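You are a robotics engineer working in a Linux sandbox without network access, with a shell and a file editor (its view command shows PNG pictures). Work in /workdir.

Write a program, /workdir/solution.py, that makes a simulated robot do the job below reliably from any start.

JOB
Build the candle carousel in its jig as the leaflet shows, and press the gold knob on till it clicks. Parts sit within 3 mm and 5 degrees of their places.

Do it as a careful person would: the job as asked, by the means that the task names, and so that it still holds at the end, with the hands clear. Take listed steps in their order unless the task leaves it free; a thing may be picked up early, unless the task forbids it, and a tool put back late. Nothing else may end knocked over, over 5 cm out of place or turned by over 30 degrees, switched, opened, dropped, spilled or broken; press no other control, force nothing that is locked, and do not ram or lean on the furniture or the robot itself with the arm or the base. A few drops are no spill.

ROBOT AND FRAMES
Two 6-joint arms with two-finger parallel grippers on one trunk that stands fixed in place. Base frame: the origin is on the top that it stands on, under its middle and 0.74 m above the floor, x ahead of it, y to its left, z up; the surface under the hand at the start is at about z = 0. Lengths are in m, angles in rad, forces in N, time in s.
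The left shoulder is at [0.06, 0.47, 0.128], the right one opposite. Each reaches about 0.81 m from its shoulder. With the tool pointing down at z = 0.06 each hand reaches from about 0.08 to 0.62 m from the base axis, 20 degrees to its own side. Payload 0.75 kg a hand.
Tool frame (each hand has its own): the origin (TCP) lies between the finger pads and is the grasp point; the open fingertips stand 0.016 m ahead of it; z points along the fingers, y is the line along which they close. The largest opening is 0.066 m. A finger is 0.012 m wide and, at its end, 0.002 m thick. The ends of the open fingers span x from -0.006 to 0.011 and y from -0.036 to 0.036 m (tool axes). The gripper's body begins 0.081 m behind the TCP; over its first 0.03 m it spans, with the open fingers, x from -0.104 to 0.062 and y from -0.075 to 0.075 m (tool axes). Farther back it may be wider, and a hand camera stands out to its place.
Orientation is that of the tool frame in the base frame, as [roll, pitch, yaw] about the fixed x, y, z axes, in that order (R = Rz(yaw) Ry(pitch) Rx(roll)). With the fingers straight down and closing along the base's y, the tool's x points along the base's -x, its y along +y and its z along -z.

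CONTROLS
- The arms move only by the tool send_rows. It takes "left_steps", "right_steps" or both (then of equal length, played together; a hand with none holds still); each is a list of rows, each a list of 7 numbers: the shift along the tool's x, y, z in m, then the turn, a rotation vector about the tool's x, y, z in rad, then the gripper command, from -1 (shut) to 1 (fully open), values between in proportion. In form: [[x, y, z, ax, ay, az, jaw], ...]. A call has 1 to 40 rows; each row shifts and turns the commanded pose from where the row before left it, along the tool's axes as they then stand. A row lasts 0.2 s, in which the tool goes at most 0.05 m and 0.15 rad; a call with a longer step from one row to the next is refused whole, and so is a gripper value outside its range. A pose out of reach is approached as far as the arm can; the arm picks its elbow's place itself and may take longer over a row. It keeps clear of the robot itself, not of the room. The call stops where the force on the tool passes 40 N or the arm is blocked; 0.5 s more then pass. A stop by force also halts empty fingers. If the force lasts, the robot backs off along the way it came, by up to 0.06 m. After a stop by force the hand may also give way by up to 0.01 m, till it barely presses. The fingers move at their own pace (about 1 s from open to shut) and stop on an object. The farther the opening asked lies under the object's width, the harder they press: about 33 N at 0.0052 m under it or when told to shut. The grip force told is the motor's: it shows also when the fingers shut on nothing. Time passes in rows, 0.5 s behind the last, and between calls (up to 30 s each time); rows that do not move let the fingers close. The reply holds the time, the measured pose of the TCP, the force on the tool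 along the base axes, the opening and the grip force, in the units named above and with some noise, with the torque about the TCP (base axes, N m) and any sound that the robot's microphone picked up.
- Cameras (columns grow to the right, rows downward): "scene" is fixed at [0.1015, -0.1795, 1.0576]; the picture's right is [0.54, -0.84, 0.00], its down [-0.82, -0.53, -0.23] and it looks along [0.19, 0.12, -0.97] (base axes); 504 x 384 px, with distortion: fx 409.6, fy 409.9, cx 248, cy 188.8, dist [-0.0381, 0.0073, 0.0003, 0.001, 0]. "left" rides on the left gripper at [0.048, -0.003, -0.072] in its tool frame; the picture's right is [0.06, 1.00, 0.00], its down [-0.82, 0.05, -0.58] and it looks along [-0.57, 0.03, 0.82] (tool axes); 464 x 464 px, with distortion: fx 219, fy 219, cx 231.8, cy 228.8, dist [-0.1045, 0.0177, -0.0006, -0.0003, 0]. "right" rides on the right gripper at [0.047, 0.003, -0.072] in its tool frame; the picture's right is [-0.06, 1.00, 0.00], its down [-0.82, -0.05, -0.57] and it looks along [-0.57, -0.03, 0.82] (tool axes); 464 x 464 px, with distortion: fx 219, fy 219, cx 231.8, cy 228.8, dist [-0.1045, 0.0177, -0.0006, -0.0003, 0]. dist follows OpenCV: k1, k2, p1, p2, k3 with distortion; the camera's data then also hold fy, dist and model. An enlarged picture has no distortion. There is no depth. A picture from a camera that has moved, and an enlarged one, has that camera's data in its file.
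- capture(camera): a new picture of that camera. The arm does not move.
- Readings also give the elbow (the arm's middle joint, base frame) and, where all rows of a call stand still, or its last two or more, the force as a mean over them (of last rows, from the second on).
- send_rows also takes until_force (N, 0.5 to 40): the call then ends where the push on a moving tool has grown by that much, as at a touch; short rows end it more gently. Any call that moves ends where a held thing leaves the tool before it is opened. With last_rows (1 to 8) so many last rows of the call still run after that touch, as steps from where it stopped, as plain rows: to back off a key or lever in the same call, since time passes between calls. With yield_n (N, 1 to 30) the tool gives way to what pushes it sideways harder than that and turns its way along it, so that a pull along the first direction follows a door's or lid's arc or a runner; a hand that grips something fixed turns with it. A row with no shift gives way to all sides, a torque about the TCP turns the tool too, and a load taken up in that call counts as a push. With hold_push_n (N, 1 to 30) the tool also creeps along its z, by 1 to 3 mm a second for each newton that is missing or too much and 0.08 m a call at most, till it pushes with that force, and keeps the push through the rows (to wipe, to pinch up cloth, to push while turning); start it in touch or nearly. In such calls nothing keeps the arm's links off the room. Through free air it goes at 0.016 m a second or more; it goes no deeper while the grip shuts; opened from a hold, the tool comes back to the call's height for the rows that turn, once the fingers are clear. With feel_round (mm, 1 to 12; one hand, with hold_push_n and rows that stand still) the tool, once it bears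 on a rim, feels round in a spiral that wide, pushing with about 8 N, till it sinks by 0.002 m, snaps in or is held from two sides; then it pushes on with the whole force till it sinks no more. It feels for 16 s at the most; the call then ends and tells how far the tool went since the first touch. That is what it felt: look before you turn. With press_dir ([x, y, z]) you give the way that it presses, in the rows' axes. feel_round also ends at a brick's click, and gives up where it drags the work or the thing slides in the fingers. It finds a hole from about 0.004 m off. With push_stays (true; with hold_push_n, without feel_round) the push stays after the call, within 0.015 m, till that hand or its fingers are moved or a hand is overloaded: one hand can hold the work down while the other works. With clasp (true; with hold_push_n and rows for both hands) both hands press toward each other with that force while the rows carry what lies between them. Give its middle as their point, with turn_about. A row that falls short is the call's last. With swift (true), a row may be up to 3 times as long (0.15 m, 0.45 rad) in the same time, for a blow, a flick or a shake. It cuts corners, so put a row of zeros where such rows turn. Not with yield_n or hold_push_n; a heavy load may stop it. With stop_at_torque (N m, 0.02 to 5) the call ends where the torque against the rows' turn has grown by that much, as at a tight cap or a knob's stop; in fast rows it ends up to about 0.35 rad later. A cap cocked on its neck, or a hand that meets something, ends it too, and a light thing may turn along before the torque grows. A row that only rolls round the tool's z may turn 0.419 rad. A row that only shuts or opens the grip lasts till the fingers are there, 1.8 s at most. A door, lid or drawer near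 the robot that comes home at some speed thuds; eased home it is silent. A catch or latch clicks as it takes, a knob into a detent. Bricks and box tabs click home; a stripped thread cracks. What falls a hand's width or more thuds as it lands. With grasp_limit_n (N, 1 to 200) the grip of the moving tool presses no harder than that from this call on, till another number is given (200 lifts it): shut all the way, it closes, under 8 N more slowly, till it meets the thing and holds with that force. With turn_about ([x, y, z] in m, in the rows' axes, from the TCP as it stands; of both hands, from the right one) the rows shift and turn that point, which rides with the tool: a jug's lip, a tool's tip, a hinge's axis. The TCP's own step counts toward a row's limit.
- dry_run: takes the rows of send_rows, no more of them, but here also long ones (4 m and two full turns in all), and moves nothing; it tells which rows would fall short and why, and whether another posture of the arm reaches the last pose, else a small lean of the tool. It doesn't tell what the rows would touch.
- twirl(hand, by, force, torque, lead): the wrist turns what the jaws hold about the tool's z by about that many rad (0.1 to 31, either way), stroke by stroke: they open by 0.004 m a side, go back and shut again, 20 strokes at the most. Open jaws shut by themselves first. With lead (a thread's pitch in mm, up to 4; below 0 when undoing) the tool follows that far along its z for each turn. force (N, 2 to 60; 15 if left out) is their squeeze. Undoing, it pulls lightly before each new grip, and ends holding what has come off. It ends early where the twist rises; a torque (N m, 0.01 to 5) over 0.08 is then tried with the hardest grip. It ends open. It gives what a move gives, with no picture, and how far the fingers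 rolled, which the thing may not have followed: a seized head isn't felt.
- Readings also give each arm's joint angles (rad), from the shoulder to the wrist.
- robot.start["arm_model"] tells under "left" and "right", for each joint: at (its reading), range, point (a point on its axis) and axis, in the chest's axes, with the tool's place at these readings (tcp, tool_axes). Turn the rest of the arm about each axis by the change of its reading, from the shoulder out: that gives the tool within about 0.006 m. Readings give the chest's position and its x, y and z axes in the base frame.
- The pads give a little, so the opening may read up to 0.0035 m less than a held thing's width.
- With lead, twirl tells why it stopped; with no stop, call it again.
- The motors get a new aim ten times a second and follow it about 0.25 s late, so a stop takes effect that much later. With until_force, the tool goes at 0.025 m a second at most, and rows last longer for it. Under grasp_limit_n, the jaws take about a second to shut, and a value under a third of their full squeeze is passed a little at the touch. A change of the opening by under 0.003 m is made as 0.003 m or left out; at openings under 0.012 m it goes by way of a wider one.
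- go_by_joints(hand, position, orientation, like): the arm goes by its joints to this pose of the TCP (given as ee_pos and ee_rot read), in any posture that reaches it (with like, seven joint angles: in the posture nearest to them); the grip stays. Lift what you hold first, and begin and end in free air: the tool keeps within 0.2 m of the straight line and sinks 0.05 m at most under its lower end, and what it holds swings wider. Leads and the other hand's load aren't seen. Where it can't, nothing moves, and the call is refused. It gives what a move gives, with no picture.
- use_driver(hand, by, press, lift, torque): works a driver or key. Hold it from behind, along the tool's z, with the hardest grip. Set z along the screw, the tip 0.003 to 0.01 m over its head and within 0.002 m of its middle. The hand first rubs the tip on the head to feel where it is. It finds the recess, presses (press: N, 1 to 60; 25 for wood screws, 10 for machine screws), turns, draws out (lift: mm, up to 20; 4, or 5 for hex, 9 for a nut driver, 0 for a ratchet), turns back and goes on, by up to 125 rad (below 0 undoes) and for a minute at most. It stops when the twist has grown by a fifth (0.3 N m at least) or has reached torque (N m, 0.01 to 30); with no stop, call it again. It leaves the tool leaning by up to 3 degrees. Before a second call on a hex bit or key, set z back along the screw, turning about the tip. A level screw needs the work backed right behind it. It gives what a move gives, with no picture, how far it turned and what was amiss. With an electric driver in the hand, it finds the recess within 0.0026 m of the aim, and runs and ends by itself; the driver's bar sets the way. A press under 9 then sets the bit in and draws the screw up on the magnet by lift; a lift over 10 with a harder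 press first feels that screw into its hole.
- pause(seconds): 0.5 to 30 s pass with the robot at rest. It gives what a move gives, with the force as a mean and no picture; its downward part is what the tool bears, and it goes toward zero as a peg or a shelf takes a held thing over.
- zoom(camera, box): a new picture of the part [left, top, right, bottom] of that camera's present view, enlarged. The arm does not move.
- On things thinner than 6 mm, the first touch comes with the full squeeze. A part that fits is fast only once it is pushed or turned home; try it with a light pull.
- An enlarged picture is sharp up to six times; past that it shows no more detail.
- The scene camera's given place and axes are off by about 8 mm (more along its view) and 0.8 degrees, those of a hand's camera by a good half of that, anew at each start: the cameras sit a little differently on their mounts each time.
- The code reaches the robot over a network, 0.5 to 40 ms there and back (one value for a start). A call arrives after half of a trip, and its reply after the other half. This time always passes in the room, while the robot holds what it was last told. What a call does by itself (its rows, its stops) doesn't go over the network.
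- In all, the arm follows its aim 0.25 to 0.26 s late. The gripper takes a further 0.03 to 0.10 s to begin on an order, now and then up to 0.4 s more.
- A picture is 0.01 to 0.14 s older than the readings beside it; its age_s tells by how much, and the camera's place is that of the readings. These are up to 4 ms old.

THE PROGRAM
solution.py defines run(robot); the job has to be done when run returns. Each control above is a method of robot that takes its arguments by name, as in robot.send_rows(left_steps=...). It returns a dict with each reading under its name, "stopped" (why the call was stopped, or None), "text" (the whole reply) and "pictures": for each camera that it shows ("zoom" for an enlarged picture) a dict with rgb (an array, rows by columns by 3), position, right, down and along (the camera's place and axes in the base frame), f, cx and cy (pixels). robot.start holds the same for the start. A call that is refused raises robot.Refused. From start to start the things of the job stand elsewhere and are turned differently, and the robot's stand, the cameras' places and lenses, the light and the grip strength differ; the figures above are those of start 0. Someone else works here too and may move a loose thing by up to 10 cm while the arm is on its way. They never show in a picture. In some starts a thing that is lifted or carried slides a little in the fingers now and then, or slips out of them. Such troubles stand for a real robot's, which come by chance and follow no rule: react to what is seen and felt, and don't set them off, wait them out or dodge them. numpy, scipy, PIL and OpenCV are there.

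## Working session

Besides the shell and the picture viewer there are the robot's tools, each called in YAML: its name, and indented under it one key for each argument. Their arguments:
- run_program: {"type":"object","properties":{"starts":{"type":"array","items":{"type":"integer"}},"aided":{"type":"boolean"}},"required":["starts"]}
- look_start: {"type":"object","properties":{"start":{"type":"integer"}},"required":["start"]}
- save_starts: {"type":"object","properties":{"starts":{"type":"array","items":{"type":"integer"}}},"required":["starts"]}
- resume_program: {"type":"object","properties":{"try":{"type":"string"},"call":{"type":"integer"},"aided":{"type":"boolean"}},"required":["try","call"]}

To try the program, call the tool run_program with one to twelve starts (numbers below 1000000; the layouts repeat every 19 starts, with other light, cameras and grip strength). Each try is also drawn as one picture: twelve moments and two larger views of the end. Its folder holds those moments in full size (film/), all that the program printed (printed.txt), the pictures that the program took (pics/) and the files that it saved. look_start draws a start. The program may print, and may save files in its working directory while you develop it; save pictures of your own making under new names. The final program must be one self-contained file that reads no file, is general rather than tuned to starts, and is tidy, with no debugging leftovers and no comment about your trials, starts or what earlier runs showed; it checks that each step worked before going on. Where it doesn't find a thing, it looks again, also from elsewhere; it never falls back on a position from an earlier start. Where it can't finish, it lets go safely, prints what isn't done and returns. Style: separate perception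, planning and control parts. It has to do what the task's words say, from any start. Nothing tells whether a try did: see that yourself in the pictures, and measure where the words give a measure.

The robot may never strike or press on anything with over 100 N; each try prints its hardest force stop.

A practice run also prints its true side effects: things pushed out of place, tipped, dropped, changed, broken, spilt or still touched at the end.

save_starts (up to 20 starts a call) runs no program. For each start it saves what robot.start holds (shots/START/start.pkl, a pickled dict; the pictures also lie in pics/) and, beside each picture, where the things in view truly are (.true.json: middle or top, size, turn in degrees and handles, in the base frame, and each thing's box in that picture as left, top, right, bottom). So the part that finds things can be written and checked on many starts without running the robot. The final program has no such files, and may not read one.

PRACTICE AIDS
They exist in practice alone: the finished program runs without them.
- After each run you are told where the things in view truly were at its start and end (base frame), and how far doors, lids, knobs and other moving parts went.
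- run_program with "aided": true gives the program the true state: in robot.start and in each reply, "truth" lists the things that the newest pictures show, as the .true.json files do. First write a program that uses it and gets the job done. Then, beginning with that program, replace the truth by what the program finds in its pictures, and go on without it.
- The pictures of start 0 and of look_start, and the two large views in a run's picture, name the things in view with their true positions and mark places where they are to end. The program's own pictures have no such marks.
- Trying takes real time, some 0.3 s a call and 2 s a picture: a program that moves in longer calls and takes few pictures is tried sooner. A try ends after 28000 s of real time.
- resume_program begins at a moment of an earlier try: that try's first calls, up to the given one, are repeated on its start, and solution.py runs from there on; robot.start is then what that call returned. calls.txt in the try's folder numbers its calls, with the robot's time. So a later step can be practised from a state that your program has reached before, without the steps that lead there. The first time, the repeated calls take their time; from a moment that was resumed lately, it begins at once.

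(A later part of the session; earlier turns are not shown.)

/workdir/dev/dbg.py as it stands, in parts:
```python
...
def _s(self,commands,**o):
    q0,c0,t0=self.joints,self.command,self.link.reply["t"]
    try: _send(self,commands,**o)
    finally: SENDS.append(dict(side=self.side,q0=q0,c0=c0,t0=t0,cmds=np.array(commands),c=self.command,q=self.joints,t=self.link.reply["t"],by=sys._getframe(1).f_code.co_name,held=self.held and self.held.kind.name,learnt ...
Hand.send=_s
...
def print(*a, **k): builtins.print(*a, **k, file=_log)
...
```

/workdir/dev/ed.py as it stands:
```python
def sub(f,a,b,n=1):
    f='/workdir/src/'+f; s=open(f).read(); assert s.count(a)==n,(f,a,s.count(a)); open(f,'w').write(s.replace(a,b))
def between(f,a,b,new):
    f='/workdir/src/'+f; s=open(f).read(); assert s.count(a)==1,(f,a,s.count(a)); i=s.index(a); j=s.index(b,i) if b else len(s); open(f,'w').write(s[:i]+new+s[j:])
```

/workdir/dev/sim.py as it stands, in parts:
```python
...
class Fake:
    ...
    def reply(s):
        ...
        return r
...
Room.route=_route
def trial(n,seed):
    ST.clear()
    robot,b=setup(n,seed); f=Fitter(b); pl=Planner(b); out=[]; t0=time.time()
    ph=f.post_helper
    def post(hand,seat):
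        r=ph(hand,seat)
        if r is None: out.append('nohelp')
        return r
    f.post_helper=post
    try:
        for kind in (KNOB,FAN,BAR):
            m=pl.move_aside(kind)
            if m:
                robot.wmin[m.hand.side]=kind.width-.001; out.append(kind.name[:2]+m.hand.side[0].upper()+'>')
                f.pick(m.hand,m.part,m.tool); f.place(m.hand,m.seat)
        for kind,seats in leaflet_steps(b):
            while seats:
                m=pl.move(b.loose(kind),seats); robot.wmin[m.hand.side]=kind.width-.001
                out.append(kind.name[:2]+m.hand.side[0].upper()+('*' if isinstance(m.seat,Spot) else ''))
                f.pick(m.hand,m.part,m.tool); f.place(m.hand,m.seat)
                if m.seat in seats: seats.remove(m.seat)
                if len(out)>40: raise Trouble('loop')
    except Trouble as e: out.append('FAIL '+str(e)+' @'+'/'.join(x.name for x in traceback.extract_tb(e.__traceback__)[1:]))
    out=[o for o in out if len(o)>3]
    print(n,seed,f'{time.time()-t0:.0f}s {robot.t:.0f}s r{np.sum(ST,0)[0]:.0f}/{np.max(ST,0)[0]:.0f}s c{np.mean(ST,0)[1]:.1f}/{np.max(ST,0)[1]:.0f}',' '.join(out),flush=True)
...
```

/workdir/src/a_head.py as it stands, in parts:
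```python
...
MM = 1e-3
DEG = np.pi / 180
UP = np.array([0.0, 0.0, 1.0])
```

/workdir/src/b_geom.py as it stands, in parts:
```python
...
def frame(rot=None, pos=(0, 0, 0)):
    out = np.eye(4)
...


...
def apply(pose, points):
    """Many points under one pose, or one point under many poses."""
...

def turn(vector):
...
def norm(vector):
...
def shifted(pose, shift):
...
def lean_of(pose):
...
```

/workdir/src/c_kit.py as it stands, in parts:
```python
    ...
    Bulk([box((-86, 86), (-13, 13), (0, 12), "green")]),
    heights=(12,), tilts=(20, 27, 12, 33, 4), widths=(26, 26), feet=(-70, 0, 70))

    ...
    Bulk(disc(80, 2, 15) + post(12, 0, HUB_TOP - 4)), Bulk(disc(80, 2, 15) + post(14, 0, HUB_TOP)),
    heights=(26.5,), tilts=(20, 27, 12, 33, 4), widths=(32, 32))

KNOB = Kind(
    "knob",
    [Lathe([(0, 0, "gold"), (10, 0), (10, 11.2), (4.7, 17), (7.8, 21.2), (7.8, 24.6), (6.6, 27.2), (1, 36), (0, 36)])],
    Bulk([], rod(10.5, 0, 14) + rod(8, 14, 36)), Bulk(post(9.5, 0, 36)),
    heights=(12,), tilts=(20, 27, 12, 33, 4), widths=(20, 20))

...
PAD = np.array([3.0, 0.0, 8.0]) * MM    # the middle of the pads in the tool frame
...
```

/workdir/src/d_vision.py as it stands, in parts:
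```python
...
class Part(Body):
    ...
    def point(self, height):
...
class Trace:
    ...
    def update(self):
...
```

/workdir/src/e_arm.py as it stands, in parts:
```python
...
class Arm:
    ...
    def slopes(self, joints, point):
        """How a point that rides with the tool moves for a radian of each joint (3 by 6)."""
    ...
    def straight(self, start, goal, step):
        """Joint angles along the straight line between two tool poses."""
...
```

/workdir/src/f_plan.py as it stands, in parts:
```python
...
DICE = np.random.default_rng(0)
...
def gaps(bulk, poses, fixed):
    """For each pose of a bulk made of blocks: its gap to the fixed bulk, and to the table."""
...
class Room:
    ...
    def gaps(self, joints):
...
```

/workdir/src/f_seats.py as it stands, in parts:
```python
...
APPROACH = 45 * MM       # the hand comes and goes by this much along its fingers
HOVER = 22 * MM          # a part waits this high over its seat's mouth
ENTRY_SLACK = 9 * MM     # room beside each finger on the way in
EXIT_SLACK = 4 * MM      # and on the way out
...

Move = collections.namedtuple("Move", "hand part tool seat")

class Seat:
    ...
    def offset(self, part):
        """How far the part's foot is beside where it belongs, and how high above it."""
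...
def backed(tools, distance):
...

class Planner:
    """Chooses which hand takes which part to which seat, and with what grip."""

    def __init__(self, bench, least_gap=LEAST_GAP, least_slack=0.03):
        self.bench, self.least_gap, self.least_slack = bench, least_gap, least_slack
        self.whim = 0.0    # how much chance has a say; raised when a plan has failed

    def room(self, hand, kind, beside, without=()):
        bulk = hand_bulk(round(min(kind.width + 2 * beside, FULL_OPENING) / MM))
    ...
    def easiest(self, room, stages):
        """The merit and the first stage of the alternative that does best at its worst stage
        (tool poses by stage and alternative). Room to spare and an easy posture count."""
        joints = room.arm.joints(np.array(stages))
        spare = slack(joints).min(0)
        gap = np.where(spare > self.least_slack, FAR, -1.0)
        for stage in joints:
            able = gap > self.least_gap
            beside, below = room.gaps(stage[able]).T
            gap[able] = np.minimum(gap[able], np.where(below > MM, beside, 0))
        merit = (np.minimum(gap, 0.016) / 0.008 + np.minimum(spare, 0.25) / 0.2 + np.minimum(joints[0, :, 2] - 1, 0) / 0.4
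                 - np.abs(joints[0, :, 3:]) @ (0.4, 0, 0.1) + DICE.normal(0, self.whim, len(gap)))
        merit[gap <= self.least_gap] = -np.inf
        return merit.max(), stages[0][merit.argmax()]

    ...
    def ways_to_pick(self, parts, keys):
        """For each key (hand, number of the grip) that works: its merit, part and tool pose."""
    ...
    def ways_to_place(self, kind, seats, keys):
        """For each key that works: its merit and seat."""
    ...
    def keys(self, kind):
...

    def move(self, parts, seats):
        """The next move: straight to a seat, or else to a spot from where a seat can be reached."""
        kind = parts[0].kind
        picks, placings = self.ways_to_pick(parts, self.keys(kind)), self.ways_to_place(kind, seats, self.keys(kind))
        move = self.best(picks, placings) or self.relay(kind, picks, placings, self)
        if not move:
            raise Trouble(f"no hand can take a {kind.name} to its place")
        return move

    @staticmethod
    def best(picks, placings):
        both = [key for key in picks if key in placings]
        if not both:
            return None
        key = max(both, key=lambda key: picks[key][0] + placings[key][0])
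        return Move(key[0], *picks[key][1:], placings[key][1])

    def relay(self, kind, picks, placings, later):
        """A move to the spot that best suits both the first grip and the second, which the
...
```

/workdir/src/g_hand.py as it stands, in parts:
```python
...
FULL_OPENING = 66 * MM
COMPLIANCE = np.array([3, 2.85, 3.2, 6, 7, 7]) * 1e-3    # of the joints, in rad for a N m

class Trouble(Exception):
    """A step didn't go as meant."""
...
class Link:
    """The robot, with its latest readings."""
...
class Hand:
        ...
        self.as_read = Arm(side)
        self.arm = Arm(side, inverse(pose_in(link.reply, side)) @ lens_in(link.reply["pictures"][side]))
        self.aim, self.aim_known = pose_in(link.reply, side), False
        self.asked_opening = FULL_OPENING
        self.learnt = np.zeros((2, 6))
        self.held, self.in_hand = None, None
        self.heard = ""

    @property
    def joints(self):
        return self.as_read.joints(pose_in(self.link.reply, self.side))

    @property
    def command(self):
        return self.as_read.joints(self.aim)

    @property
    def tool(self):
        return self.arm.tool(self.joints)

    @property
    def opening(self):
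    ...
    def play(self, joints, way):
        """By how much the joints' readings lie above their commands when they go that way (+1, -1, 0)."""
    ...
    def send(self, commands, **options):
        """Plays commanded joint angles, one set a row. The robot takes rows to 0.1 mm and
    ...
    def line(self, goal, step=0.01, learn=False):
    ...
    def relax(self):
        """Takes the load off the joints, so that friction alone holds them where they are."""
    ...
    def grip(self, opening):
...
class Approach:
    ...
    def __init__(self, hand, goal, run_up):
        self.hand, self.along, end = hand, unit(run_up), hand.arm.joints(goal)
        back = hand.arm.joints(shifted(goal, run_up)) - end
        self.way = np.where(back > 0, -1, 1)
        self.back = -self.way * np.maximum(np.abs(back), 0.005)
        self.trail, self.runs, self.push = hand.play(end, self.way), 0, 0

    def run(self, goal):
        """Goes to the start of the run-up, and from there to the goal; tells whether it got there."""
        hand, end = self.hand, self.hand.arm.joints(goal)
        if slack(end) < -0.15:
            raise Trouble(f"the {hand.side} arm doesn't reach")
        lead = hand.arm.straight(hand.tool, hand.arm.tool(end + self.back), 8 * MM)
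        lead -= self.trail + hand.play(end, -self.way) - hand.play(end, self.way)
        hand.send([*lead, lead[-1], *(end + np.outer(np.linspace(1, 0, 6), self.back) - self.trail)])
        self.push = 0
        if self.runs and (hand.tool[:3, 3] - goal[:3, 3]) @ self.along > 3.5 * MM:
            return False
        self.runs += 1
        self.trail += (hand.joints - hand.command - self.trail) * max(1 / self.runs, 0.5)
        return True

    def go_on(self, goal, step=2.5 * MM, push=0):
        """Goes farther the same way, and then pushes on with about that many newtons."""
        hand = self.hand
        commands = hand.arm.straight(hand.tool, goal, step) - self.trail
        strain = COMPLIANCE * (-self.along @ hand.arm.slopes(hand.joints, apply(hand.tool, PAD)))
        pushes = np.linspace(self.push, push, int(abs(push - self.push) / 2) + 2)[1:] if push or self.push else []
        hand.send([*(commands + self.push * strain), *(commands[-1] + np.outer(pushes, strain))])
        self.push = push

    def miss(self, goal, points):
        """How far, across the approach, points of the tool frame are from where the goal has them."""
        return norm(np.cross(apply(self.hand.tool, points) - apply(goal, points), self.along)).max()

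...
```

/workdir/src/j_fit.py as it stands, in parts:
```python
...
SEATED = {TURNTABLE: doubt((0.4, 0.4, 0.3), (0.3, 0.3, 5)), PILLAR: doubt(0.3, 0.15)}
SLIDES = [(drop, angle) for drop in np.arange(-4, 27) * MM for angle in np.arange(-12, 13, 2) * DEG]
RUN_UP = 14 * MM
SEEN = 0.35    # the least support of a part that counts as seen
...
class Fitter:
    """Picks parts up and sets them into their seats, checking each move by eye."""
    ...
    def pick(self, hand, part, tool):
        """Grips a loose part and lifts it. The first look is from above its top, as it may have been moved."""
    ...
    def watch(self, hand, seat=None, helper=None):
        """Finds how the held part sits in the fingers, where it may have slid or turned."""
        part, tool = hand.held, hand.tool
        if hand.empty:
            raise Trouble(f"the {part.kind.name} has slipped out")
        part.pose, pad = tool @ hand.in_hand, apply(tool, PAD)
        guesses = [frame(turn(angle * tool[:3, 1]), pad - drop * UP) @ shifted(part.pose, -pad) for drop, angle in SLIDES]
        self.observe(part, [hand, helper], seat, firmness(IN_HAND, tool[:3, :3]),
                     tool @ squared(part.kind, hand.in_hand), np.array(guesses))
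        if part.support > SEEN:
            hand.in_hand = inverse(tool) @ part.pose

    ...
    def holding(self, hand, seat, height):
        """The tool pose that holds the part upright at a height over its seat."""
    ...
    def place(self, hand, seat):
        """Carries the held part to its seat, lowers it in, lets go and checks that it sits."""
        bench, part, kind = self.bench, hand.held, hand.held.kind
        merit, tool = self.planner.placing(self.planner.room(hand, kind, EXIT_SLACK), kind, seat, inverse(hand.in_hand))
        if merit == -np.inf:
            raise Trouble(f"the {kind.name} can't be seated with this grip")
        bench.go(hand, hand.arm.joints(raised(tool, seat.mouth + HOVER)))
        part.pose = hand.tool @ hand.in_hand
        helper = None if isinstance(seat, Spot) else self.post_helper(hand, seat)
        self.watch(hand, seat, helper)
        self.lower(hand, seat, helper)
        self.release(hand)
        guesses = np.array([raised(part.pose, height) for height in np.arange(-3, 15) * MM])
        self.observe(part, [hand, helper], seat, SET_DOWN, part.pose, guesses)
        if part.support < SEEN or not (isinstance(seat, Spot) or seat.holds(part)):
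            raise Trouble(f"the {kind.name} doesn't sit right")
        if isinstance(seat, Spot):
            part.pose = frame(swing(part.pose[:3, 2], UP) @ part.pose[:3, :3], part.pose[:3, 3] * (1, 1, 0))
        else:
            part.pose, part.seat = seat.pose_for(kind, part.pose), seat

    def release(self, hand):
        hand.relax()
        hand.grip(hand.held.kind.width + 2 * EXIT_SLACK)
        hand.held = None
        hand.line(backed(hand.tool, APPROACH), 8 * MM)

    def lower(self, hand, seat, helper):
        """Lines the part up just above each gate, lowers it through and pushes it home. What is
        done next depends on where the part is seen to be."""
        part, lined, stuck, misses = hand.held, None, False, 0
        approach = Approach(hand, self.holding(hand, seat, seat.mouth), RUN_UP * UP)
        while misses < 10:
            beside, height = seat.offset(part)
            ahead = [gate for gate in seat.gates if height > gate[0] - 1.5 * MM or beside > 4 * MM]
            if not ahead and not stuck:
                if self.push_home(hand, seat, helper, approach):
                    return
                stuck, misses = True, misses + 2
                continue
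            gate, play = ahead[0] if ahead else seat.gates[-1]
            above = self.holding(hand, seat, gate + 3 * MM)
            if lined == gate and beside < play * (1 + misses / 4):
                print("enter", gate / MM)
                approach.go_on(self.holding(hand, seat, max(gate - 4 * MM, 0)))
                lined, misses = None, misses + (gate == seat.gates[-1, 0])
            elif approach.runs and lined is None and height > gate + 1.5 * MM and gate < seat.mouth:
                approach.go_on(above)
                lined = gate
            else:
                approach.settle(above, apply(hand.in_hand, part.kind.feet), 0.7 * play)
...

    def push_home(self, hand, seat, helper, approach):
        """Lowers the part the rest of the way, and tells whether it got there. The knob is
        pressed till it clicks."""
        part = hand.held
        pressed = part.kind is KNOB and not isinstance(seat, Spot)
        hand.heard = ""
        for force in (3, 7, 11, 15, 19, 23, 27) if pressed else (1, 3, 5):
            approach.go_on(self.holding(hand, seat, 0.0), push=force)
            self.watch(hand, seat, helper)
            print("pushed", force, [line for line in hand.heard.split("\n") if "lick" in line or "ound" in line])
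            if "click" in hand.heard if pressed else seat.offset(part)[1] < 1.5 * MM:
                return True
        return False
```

View /workdir/out/m.png

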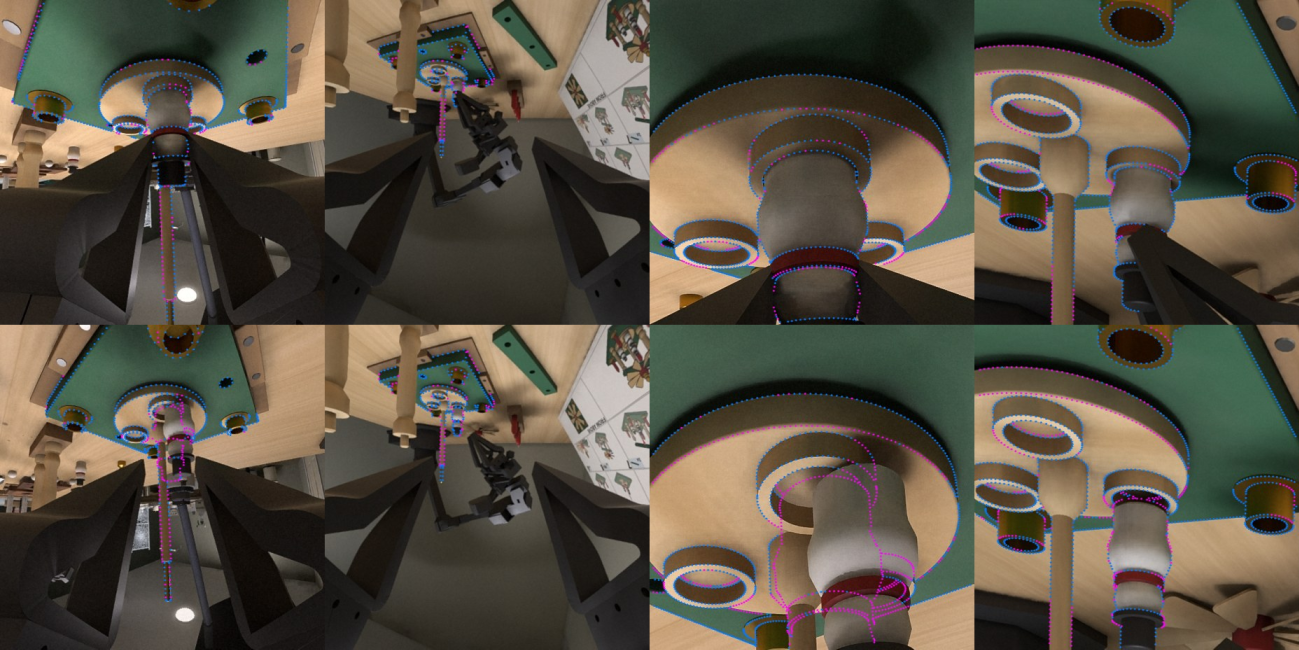

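```bash
cd /workdir/dev; python3 - <<'E'
from ed import *
# --- control
sub('g_hand.py','COMPLIANCE = np.array([3, 2.85, 3.2, 6, 7, 7]) * 1e-3    # of the joints, in rad for a N m',
    'COMPLIANCE = np.array([3, 2.85, 3.2, 6, 7, 7]) * 1e-3    # of the joints, in rad for a N m')
sub('g_hand.py','''    @property
    def empty(self):''','''    @property
    def force(self):
        return np.array(self.link.reply[self.side + "_ft_force"])

    @property
    def empty(self):''')
sub('g_hand.py','self.trail, self.runs, self.push = hand.play(end, self.way), 0, 0','self.trail, self.runs, self.unloaded = hand.play(end, self.way), 0, hand.force')
sub('g_hand.py','''        self.push = 0
        if self.runs and (hand.tool[:3, 3] - goal[:3, 3]) @ self.along > 3.5 * MM:
            return False
        self.runs += 1
''','''        if self.runs and self.short_of(goal) > 3.5 * MM and self.load() > 4:
            return False
        self.runs, self.unloaded = self.runs + 1, hand.force
''')
between('g_hand.py','    def go_on(self, goal','    def miss(','''    def short_of(self, goal):
        return (self.hand.tool[:3, 3] - goal[:3, 3]) @ self.along

    def load(self):
        """How much harder than at the end of the last free run the tool is pushed back."""
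        return (self.hand.force - self.unloaded) @ self.along

    def go_on(self, goal):
        """Goes farther the same way, till the tool is at the goal or meets something."""
        hand, beyond = self.hand, 0.0
        hand.send(hand.arm.straight(hand.tool, goal, 2.5 * MM) - self.trail)
        for _ in range(3):
            if self.short_of(goal) < 0.6 * MM or self.load() > 3.5:
                break
            beyond += min(self.short_of(goal), 2.5 * MM)
            hand.send([hand.arm.joints(shifted(goal, -beyond * self.along)) - self.trail] * 2)

    def push(self, goal, newtons):
        """Strains the joints so that they push that much harder, and steers the pads back
        toward the line that runs through the goal."""
        hand, pad = self.hand, apply(self.hand.tool, PAD)
        aside = apply(goal, PAD) - pad
        aside -= (aside @ self.along) * self.along
        step = newtons * COMPLIANCE * (-self.along @ hand.arm.slopes(hand.joints, pad))
        step += hand.arm.joints(shifted(hand.tool, 0.7 * aside / max(norm(aside) / (2 * MM), 1))) - hand.joints
        hand.send(hand.command + np.outer((0.5, 1, 1), step))

''')
# --- planning
sub('f_seats.py','''        merit = (np.minimum(gap, 0.016) / 0.008 + np.minimum(spare, 0.25) / 0.2 + np.minimum(joints[0, :, 2] - 1, 0) / 0.4
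                 - np.abs(joints[0, :, 3:]) @ (0.4, 0, 0.1) + DICE.normal(0, self.whim, len(gap)))''',
'''        merit = (np.minimum(gap, 0.016) / 0.008 + np.minimum(spare, 0.25) / 0.2 + ease(joints[0])
                 + DICE.normal(0, self.whim, len(gap)))''')
sub('f_seats.py','''class Planner:''','''def ease(joints):
    """How well an arm makes fine moves in these postures: best with the elbow bent, the
    forearm sloping down and the wrist not rolled."""
    droop = joints[:, 1] + joints[:, 2] - np.pi / 2
    return (np.minimum(joints[:, 2] - 1, 0) / 0.3 + np.clip(droop - 0.25, -0.3, 0) / 0.25
            - np.abs(joints[:, 3:]) @ (0.4, 0, 0.1))


def hover_of(kind):
    """How high over its seat's mouth a part waits; a long one may hang lower than it was gripped."""
    return np.clip(kind.height - min(kind.heights) + 3 * MM, 22 * MM, 45 * MM)


class Planner:''')
sub('f_seats.py','''HOVER = 22 * MM          # a part waits this high over its seat's mouth
''','')
sub('f_seats.py','seat.mouth + HOVER','seat.mouth + hover_of(kind)')
between('f_seats.py','''    def move(self, parts, seats):''','''    @staticmethod
    def best''','''    def move(self, parts, seats):
        """The next move: straight to the hardest of the seats, while there is most room; or
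        else to a spot from where a seat can be reached."""
        kind = parts[0].kind
        picks = self.ways_to_pick(parts, self.keys(kind))
        moves = [self.best(picks, self.ways_to_place(kind, [seat], picks)) for seat in seats]
        move = (min(filter(None, moves), key=lambda move: move.merit, default=None)
                or self.relay(kind, picks, self.ways_to_place(kind, seats, self.keys(kind)), self))
        if not move:
            raise Trouble(f"no hand can take a {kind.name} to its place")
        return move

''')
sub('f_seats.py','"hand part tool seat")','"hand part tool merit seat")')
sub('f_seats.py','*picks[key][1:], placings[key][1])','*picks[key][1:], *placings[key])')
sub('c_kit.py','heights=(12,), tilts=(20, 27, 12, 33, 4), widths=(26, 26)','heights=(12,), tilts=(30, 37, 23, 15, 5), widths=(26, 26)')
sub('c_kit.py','heights=(26.5,), tilts=(20, 27, 12, 33, 4)','heights=(26.5,), tilts=(35, 42, 27, 18, 8)')
sub('c_kit.py','heights=(12,), tilts=(20, 27, 12, 33, 4), widths=(20, 20)','heights=(12,), tilts=(35, 42, 27, 18, 8), widths=(20, 20)')
# --- fitter
sub('j_fit.py','seat.mouth + HOVER','seat.mouth + hover_of(kind)')
sub('j_fit.py','SLIDES = [(drop, angle) for drop in np.arange(-4, 27) * MM for angle in np.arange(-12, 13, 2) * DEG]\n','')
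sub('j_fit.py','''        guesses = [frame(turn(angle * tool[:3, 1]), pad - drop * UP) @ shifted(part.pose, -pad) for drop, angle in SLIDES]
''','''        drops = np.arange(-4 * MM, part.point(part.kind.height)[2] - pad[2] + 9 * MM, MM)
        guesses = [frame(turn(angle * tool[:3, 1]), pad - drop * UP) @ shifted(part.pose, -pad)
                   for drop in drops for angle in np.arange(-12, 13, 1.5) * DEG]
''')
between('j_fit.py','    def release(self, hand):','    def lower(','''    def release(self, hand):
        """Opens the fingers as far as there is room for, and draws the hand back."""
        kind, slacks = hand.held.kind, np.linspace(EXIT_SLACK, ENTRY_SLACK + 2 * MM, 5)
        joints = hand.arm.joints(np.array([backed(hand.tool, APPROACH * share) for share in (0, 0.3, 0.6, 1)]))
        clear = [min(self.planner.room(hand, kind, beside).gaps(joints)[:, 0].min(), beside) for beside in slacks]
        hand.relax()
        hand.grip(kind.width + 2 * slacks[np.argmax(clear)])
        hand.held = None
        hand.line(backed(hand.tool, APPROACH), 6 * MM)

''')
between('j_fit.py','    def push_home(',None,'''    def push_home(self, hand, seat, helper, approach):
        """Lowers the part the rest of the way, and tells whether it got there."""
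        part = hand.held
        hand.heard = ""
        approach.go_on(self.holding(hand, seat, 0.0))
        if part.kind is KNOB and not isinstance(seat, Spot):
            return self.press(hand, seat, helper, approach)
        for _ in range(3):
            self.watch(hand, seat, helper)
            if seat.offset(part)[1] < 1.2 * MM or approach.load() > 9:
                break
            approach.push(self.holding(hand, seat, 0.0), 3)
        return seat.offset(part)[1] < 1.5 * MM

    def press(self, hand, seat, helper, approach):
        """Presses the knob straight down, harder and harder, till it clicks."""
        goal = self.holding(hand, seat, 0.0)
        for _ in range(25):
            if "click" in hand.heard or approach.load() > 30:
                break
            approach.push(goal, 3)
            print("press", approach.load(), hand.force, (apply(hand.tool, PAD) - apply(goal, PAD)) / MM)
        self.watch(hand, seat, helper)
        return "click" in hand.heard or seat.offset(hand.held)[1] < 1.5 * MM
''')
s=open('dbg.py').read()
s+='''
_call,_KEYS=Link.call,set()
import re
def _c(self,name,**a):
    r=_call(self,name,**a)
    new=set(r)-_KEYS; _KEYS.update(r)
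    lines=[l for l in r.get("text","").split("\\n") if re.sub(r"[-\\d.]+","",l)[:28] not in _KEYS]; _KEYS.update(re.sub(r"[-\\d.]+","",l)[:28] for l in lines)
    if new or lines or r.get("sound") or r.get("sounds"): print("TEXT",name,new,[l[:150] for l in lines],r.get("sound"),r.get("sounds"))
    return r
Link.call=_c
'''
s=s.replace('learnt=self.learnt.copy(),','w=self.opening,g=self.link.reply[self.side+"_grasp_force"],')
open('dbg.py','w').write(s)
s=open('sim.py').read()
s=s.replace("""                f.pick(m.hand,m.part,m.tool); f.place(m.hand,m.seat)
                if m.seat in""","""                f.pick(m.hand,m.part,m.tool); f.place(m.hand,m.seat)
                if QS[-1][2]<.9 or QS[-1][1]+QS[-1][2]<1.65: out[-1]+=f'({QS[-1][2]:.2f},{QS[-1][1]+QS[-1][2]-1.57:.2f},t{180-lean_of(m.tool)/DEG:.0f})'
                if m.seat in""")
s=s.replace("def trial(","QS=[]; _rel=Fitter.release\ndef _release(s,h): QS.append(h.joints); _rel(s,h)\nFitter.release=_release\ndef trial(")
open('sim.py','w').write(s)
E
(python3 sim.py 0 1 2 3 4 5 6 7 8 9 > ../out/a.txt & python3 sim.py 10 11 12 13 14 15 16 17 18 > ../out/b.txt; wait); cat ../out/a.txt ../out/b.txt | cut -d' ' -f1,3,7-
```

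```text
0 39s baL(0.94,0.02,t37)
1 45s caR*
2 39s knL(1.29,0.06,t35)
3 37s caR(0.67,0.02,t20)
4 70s knR>
5 40s caR(0.69,0.04,t20) baL(1.18,0.06,t15)
6 40s 
7 41s knR>
8 53s caR(0.64,0.01,t20) nohelp knR(1.34,0.08,t35)
9 43s knL> caR(0.89,0.21,t50)
10 45s caR(0.87,0.22,t50) nohelp knR(1.33,0.07,t35)
11 50s knR> baL*
12 58s knR>
13 63s knR> baL>
14 51s caR(0.64,-0.01,t20) knR(1.33,0.05,t35)
15 68s knR> baL*
16 27s caR(0.67,0.01,t20) knR(1.37,0.07,t35)
17 40s caR(0.88,0.23,t50) knR(1.32,0.06,t35)
18 40s baR>
```

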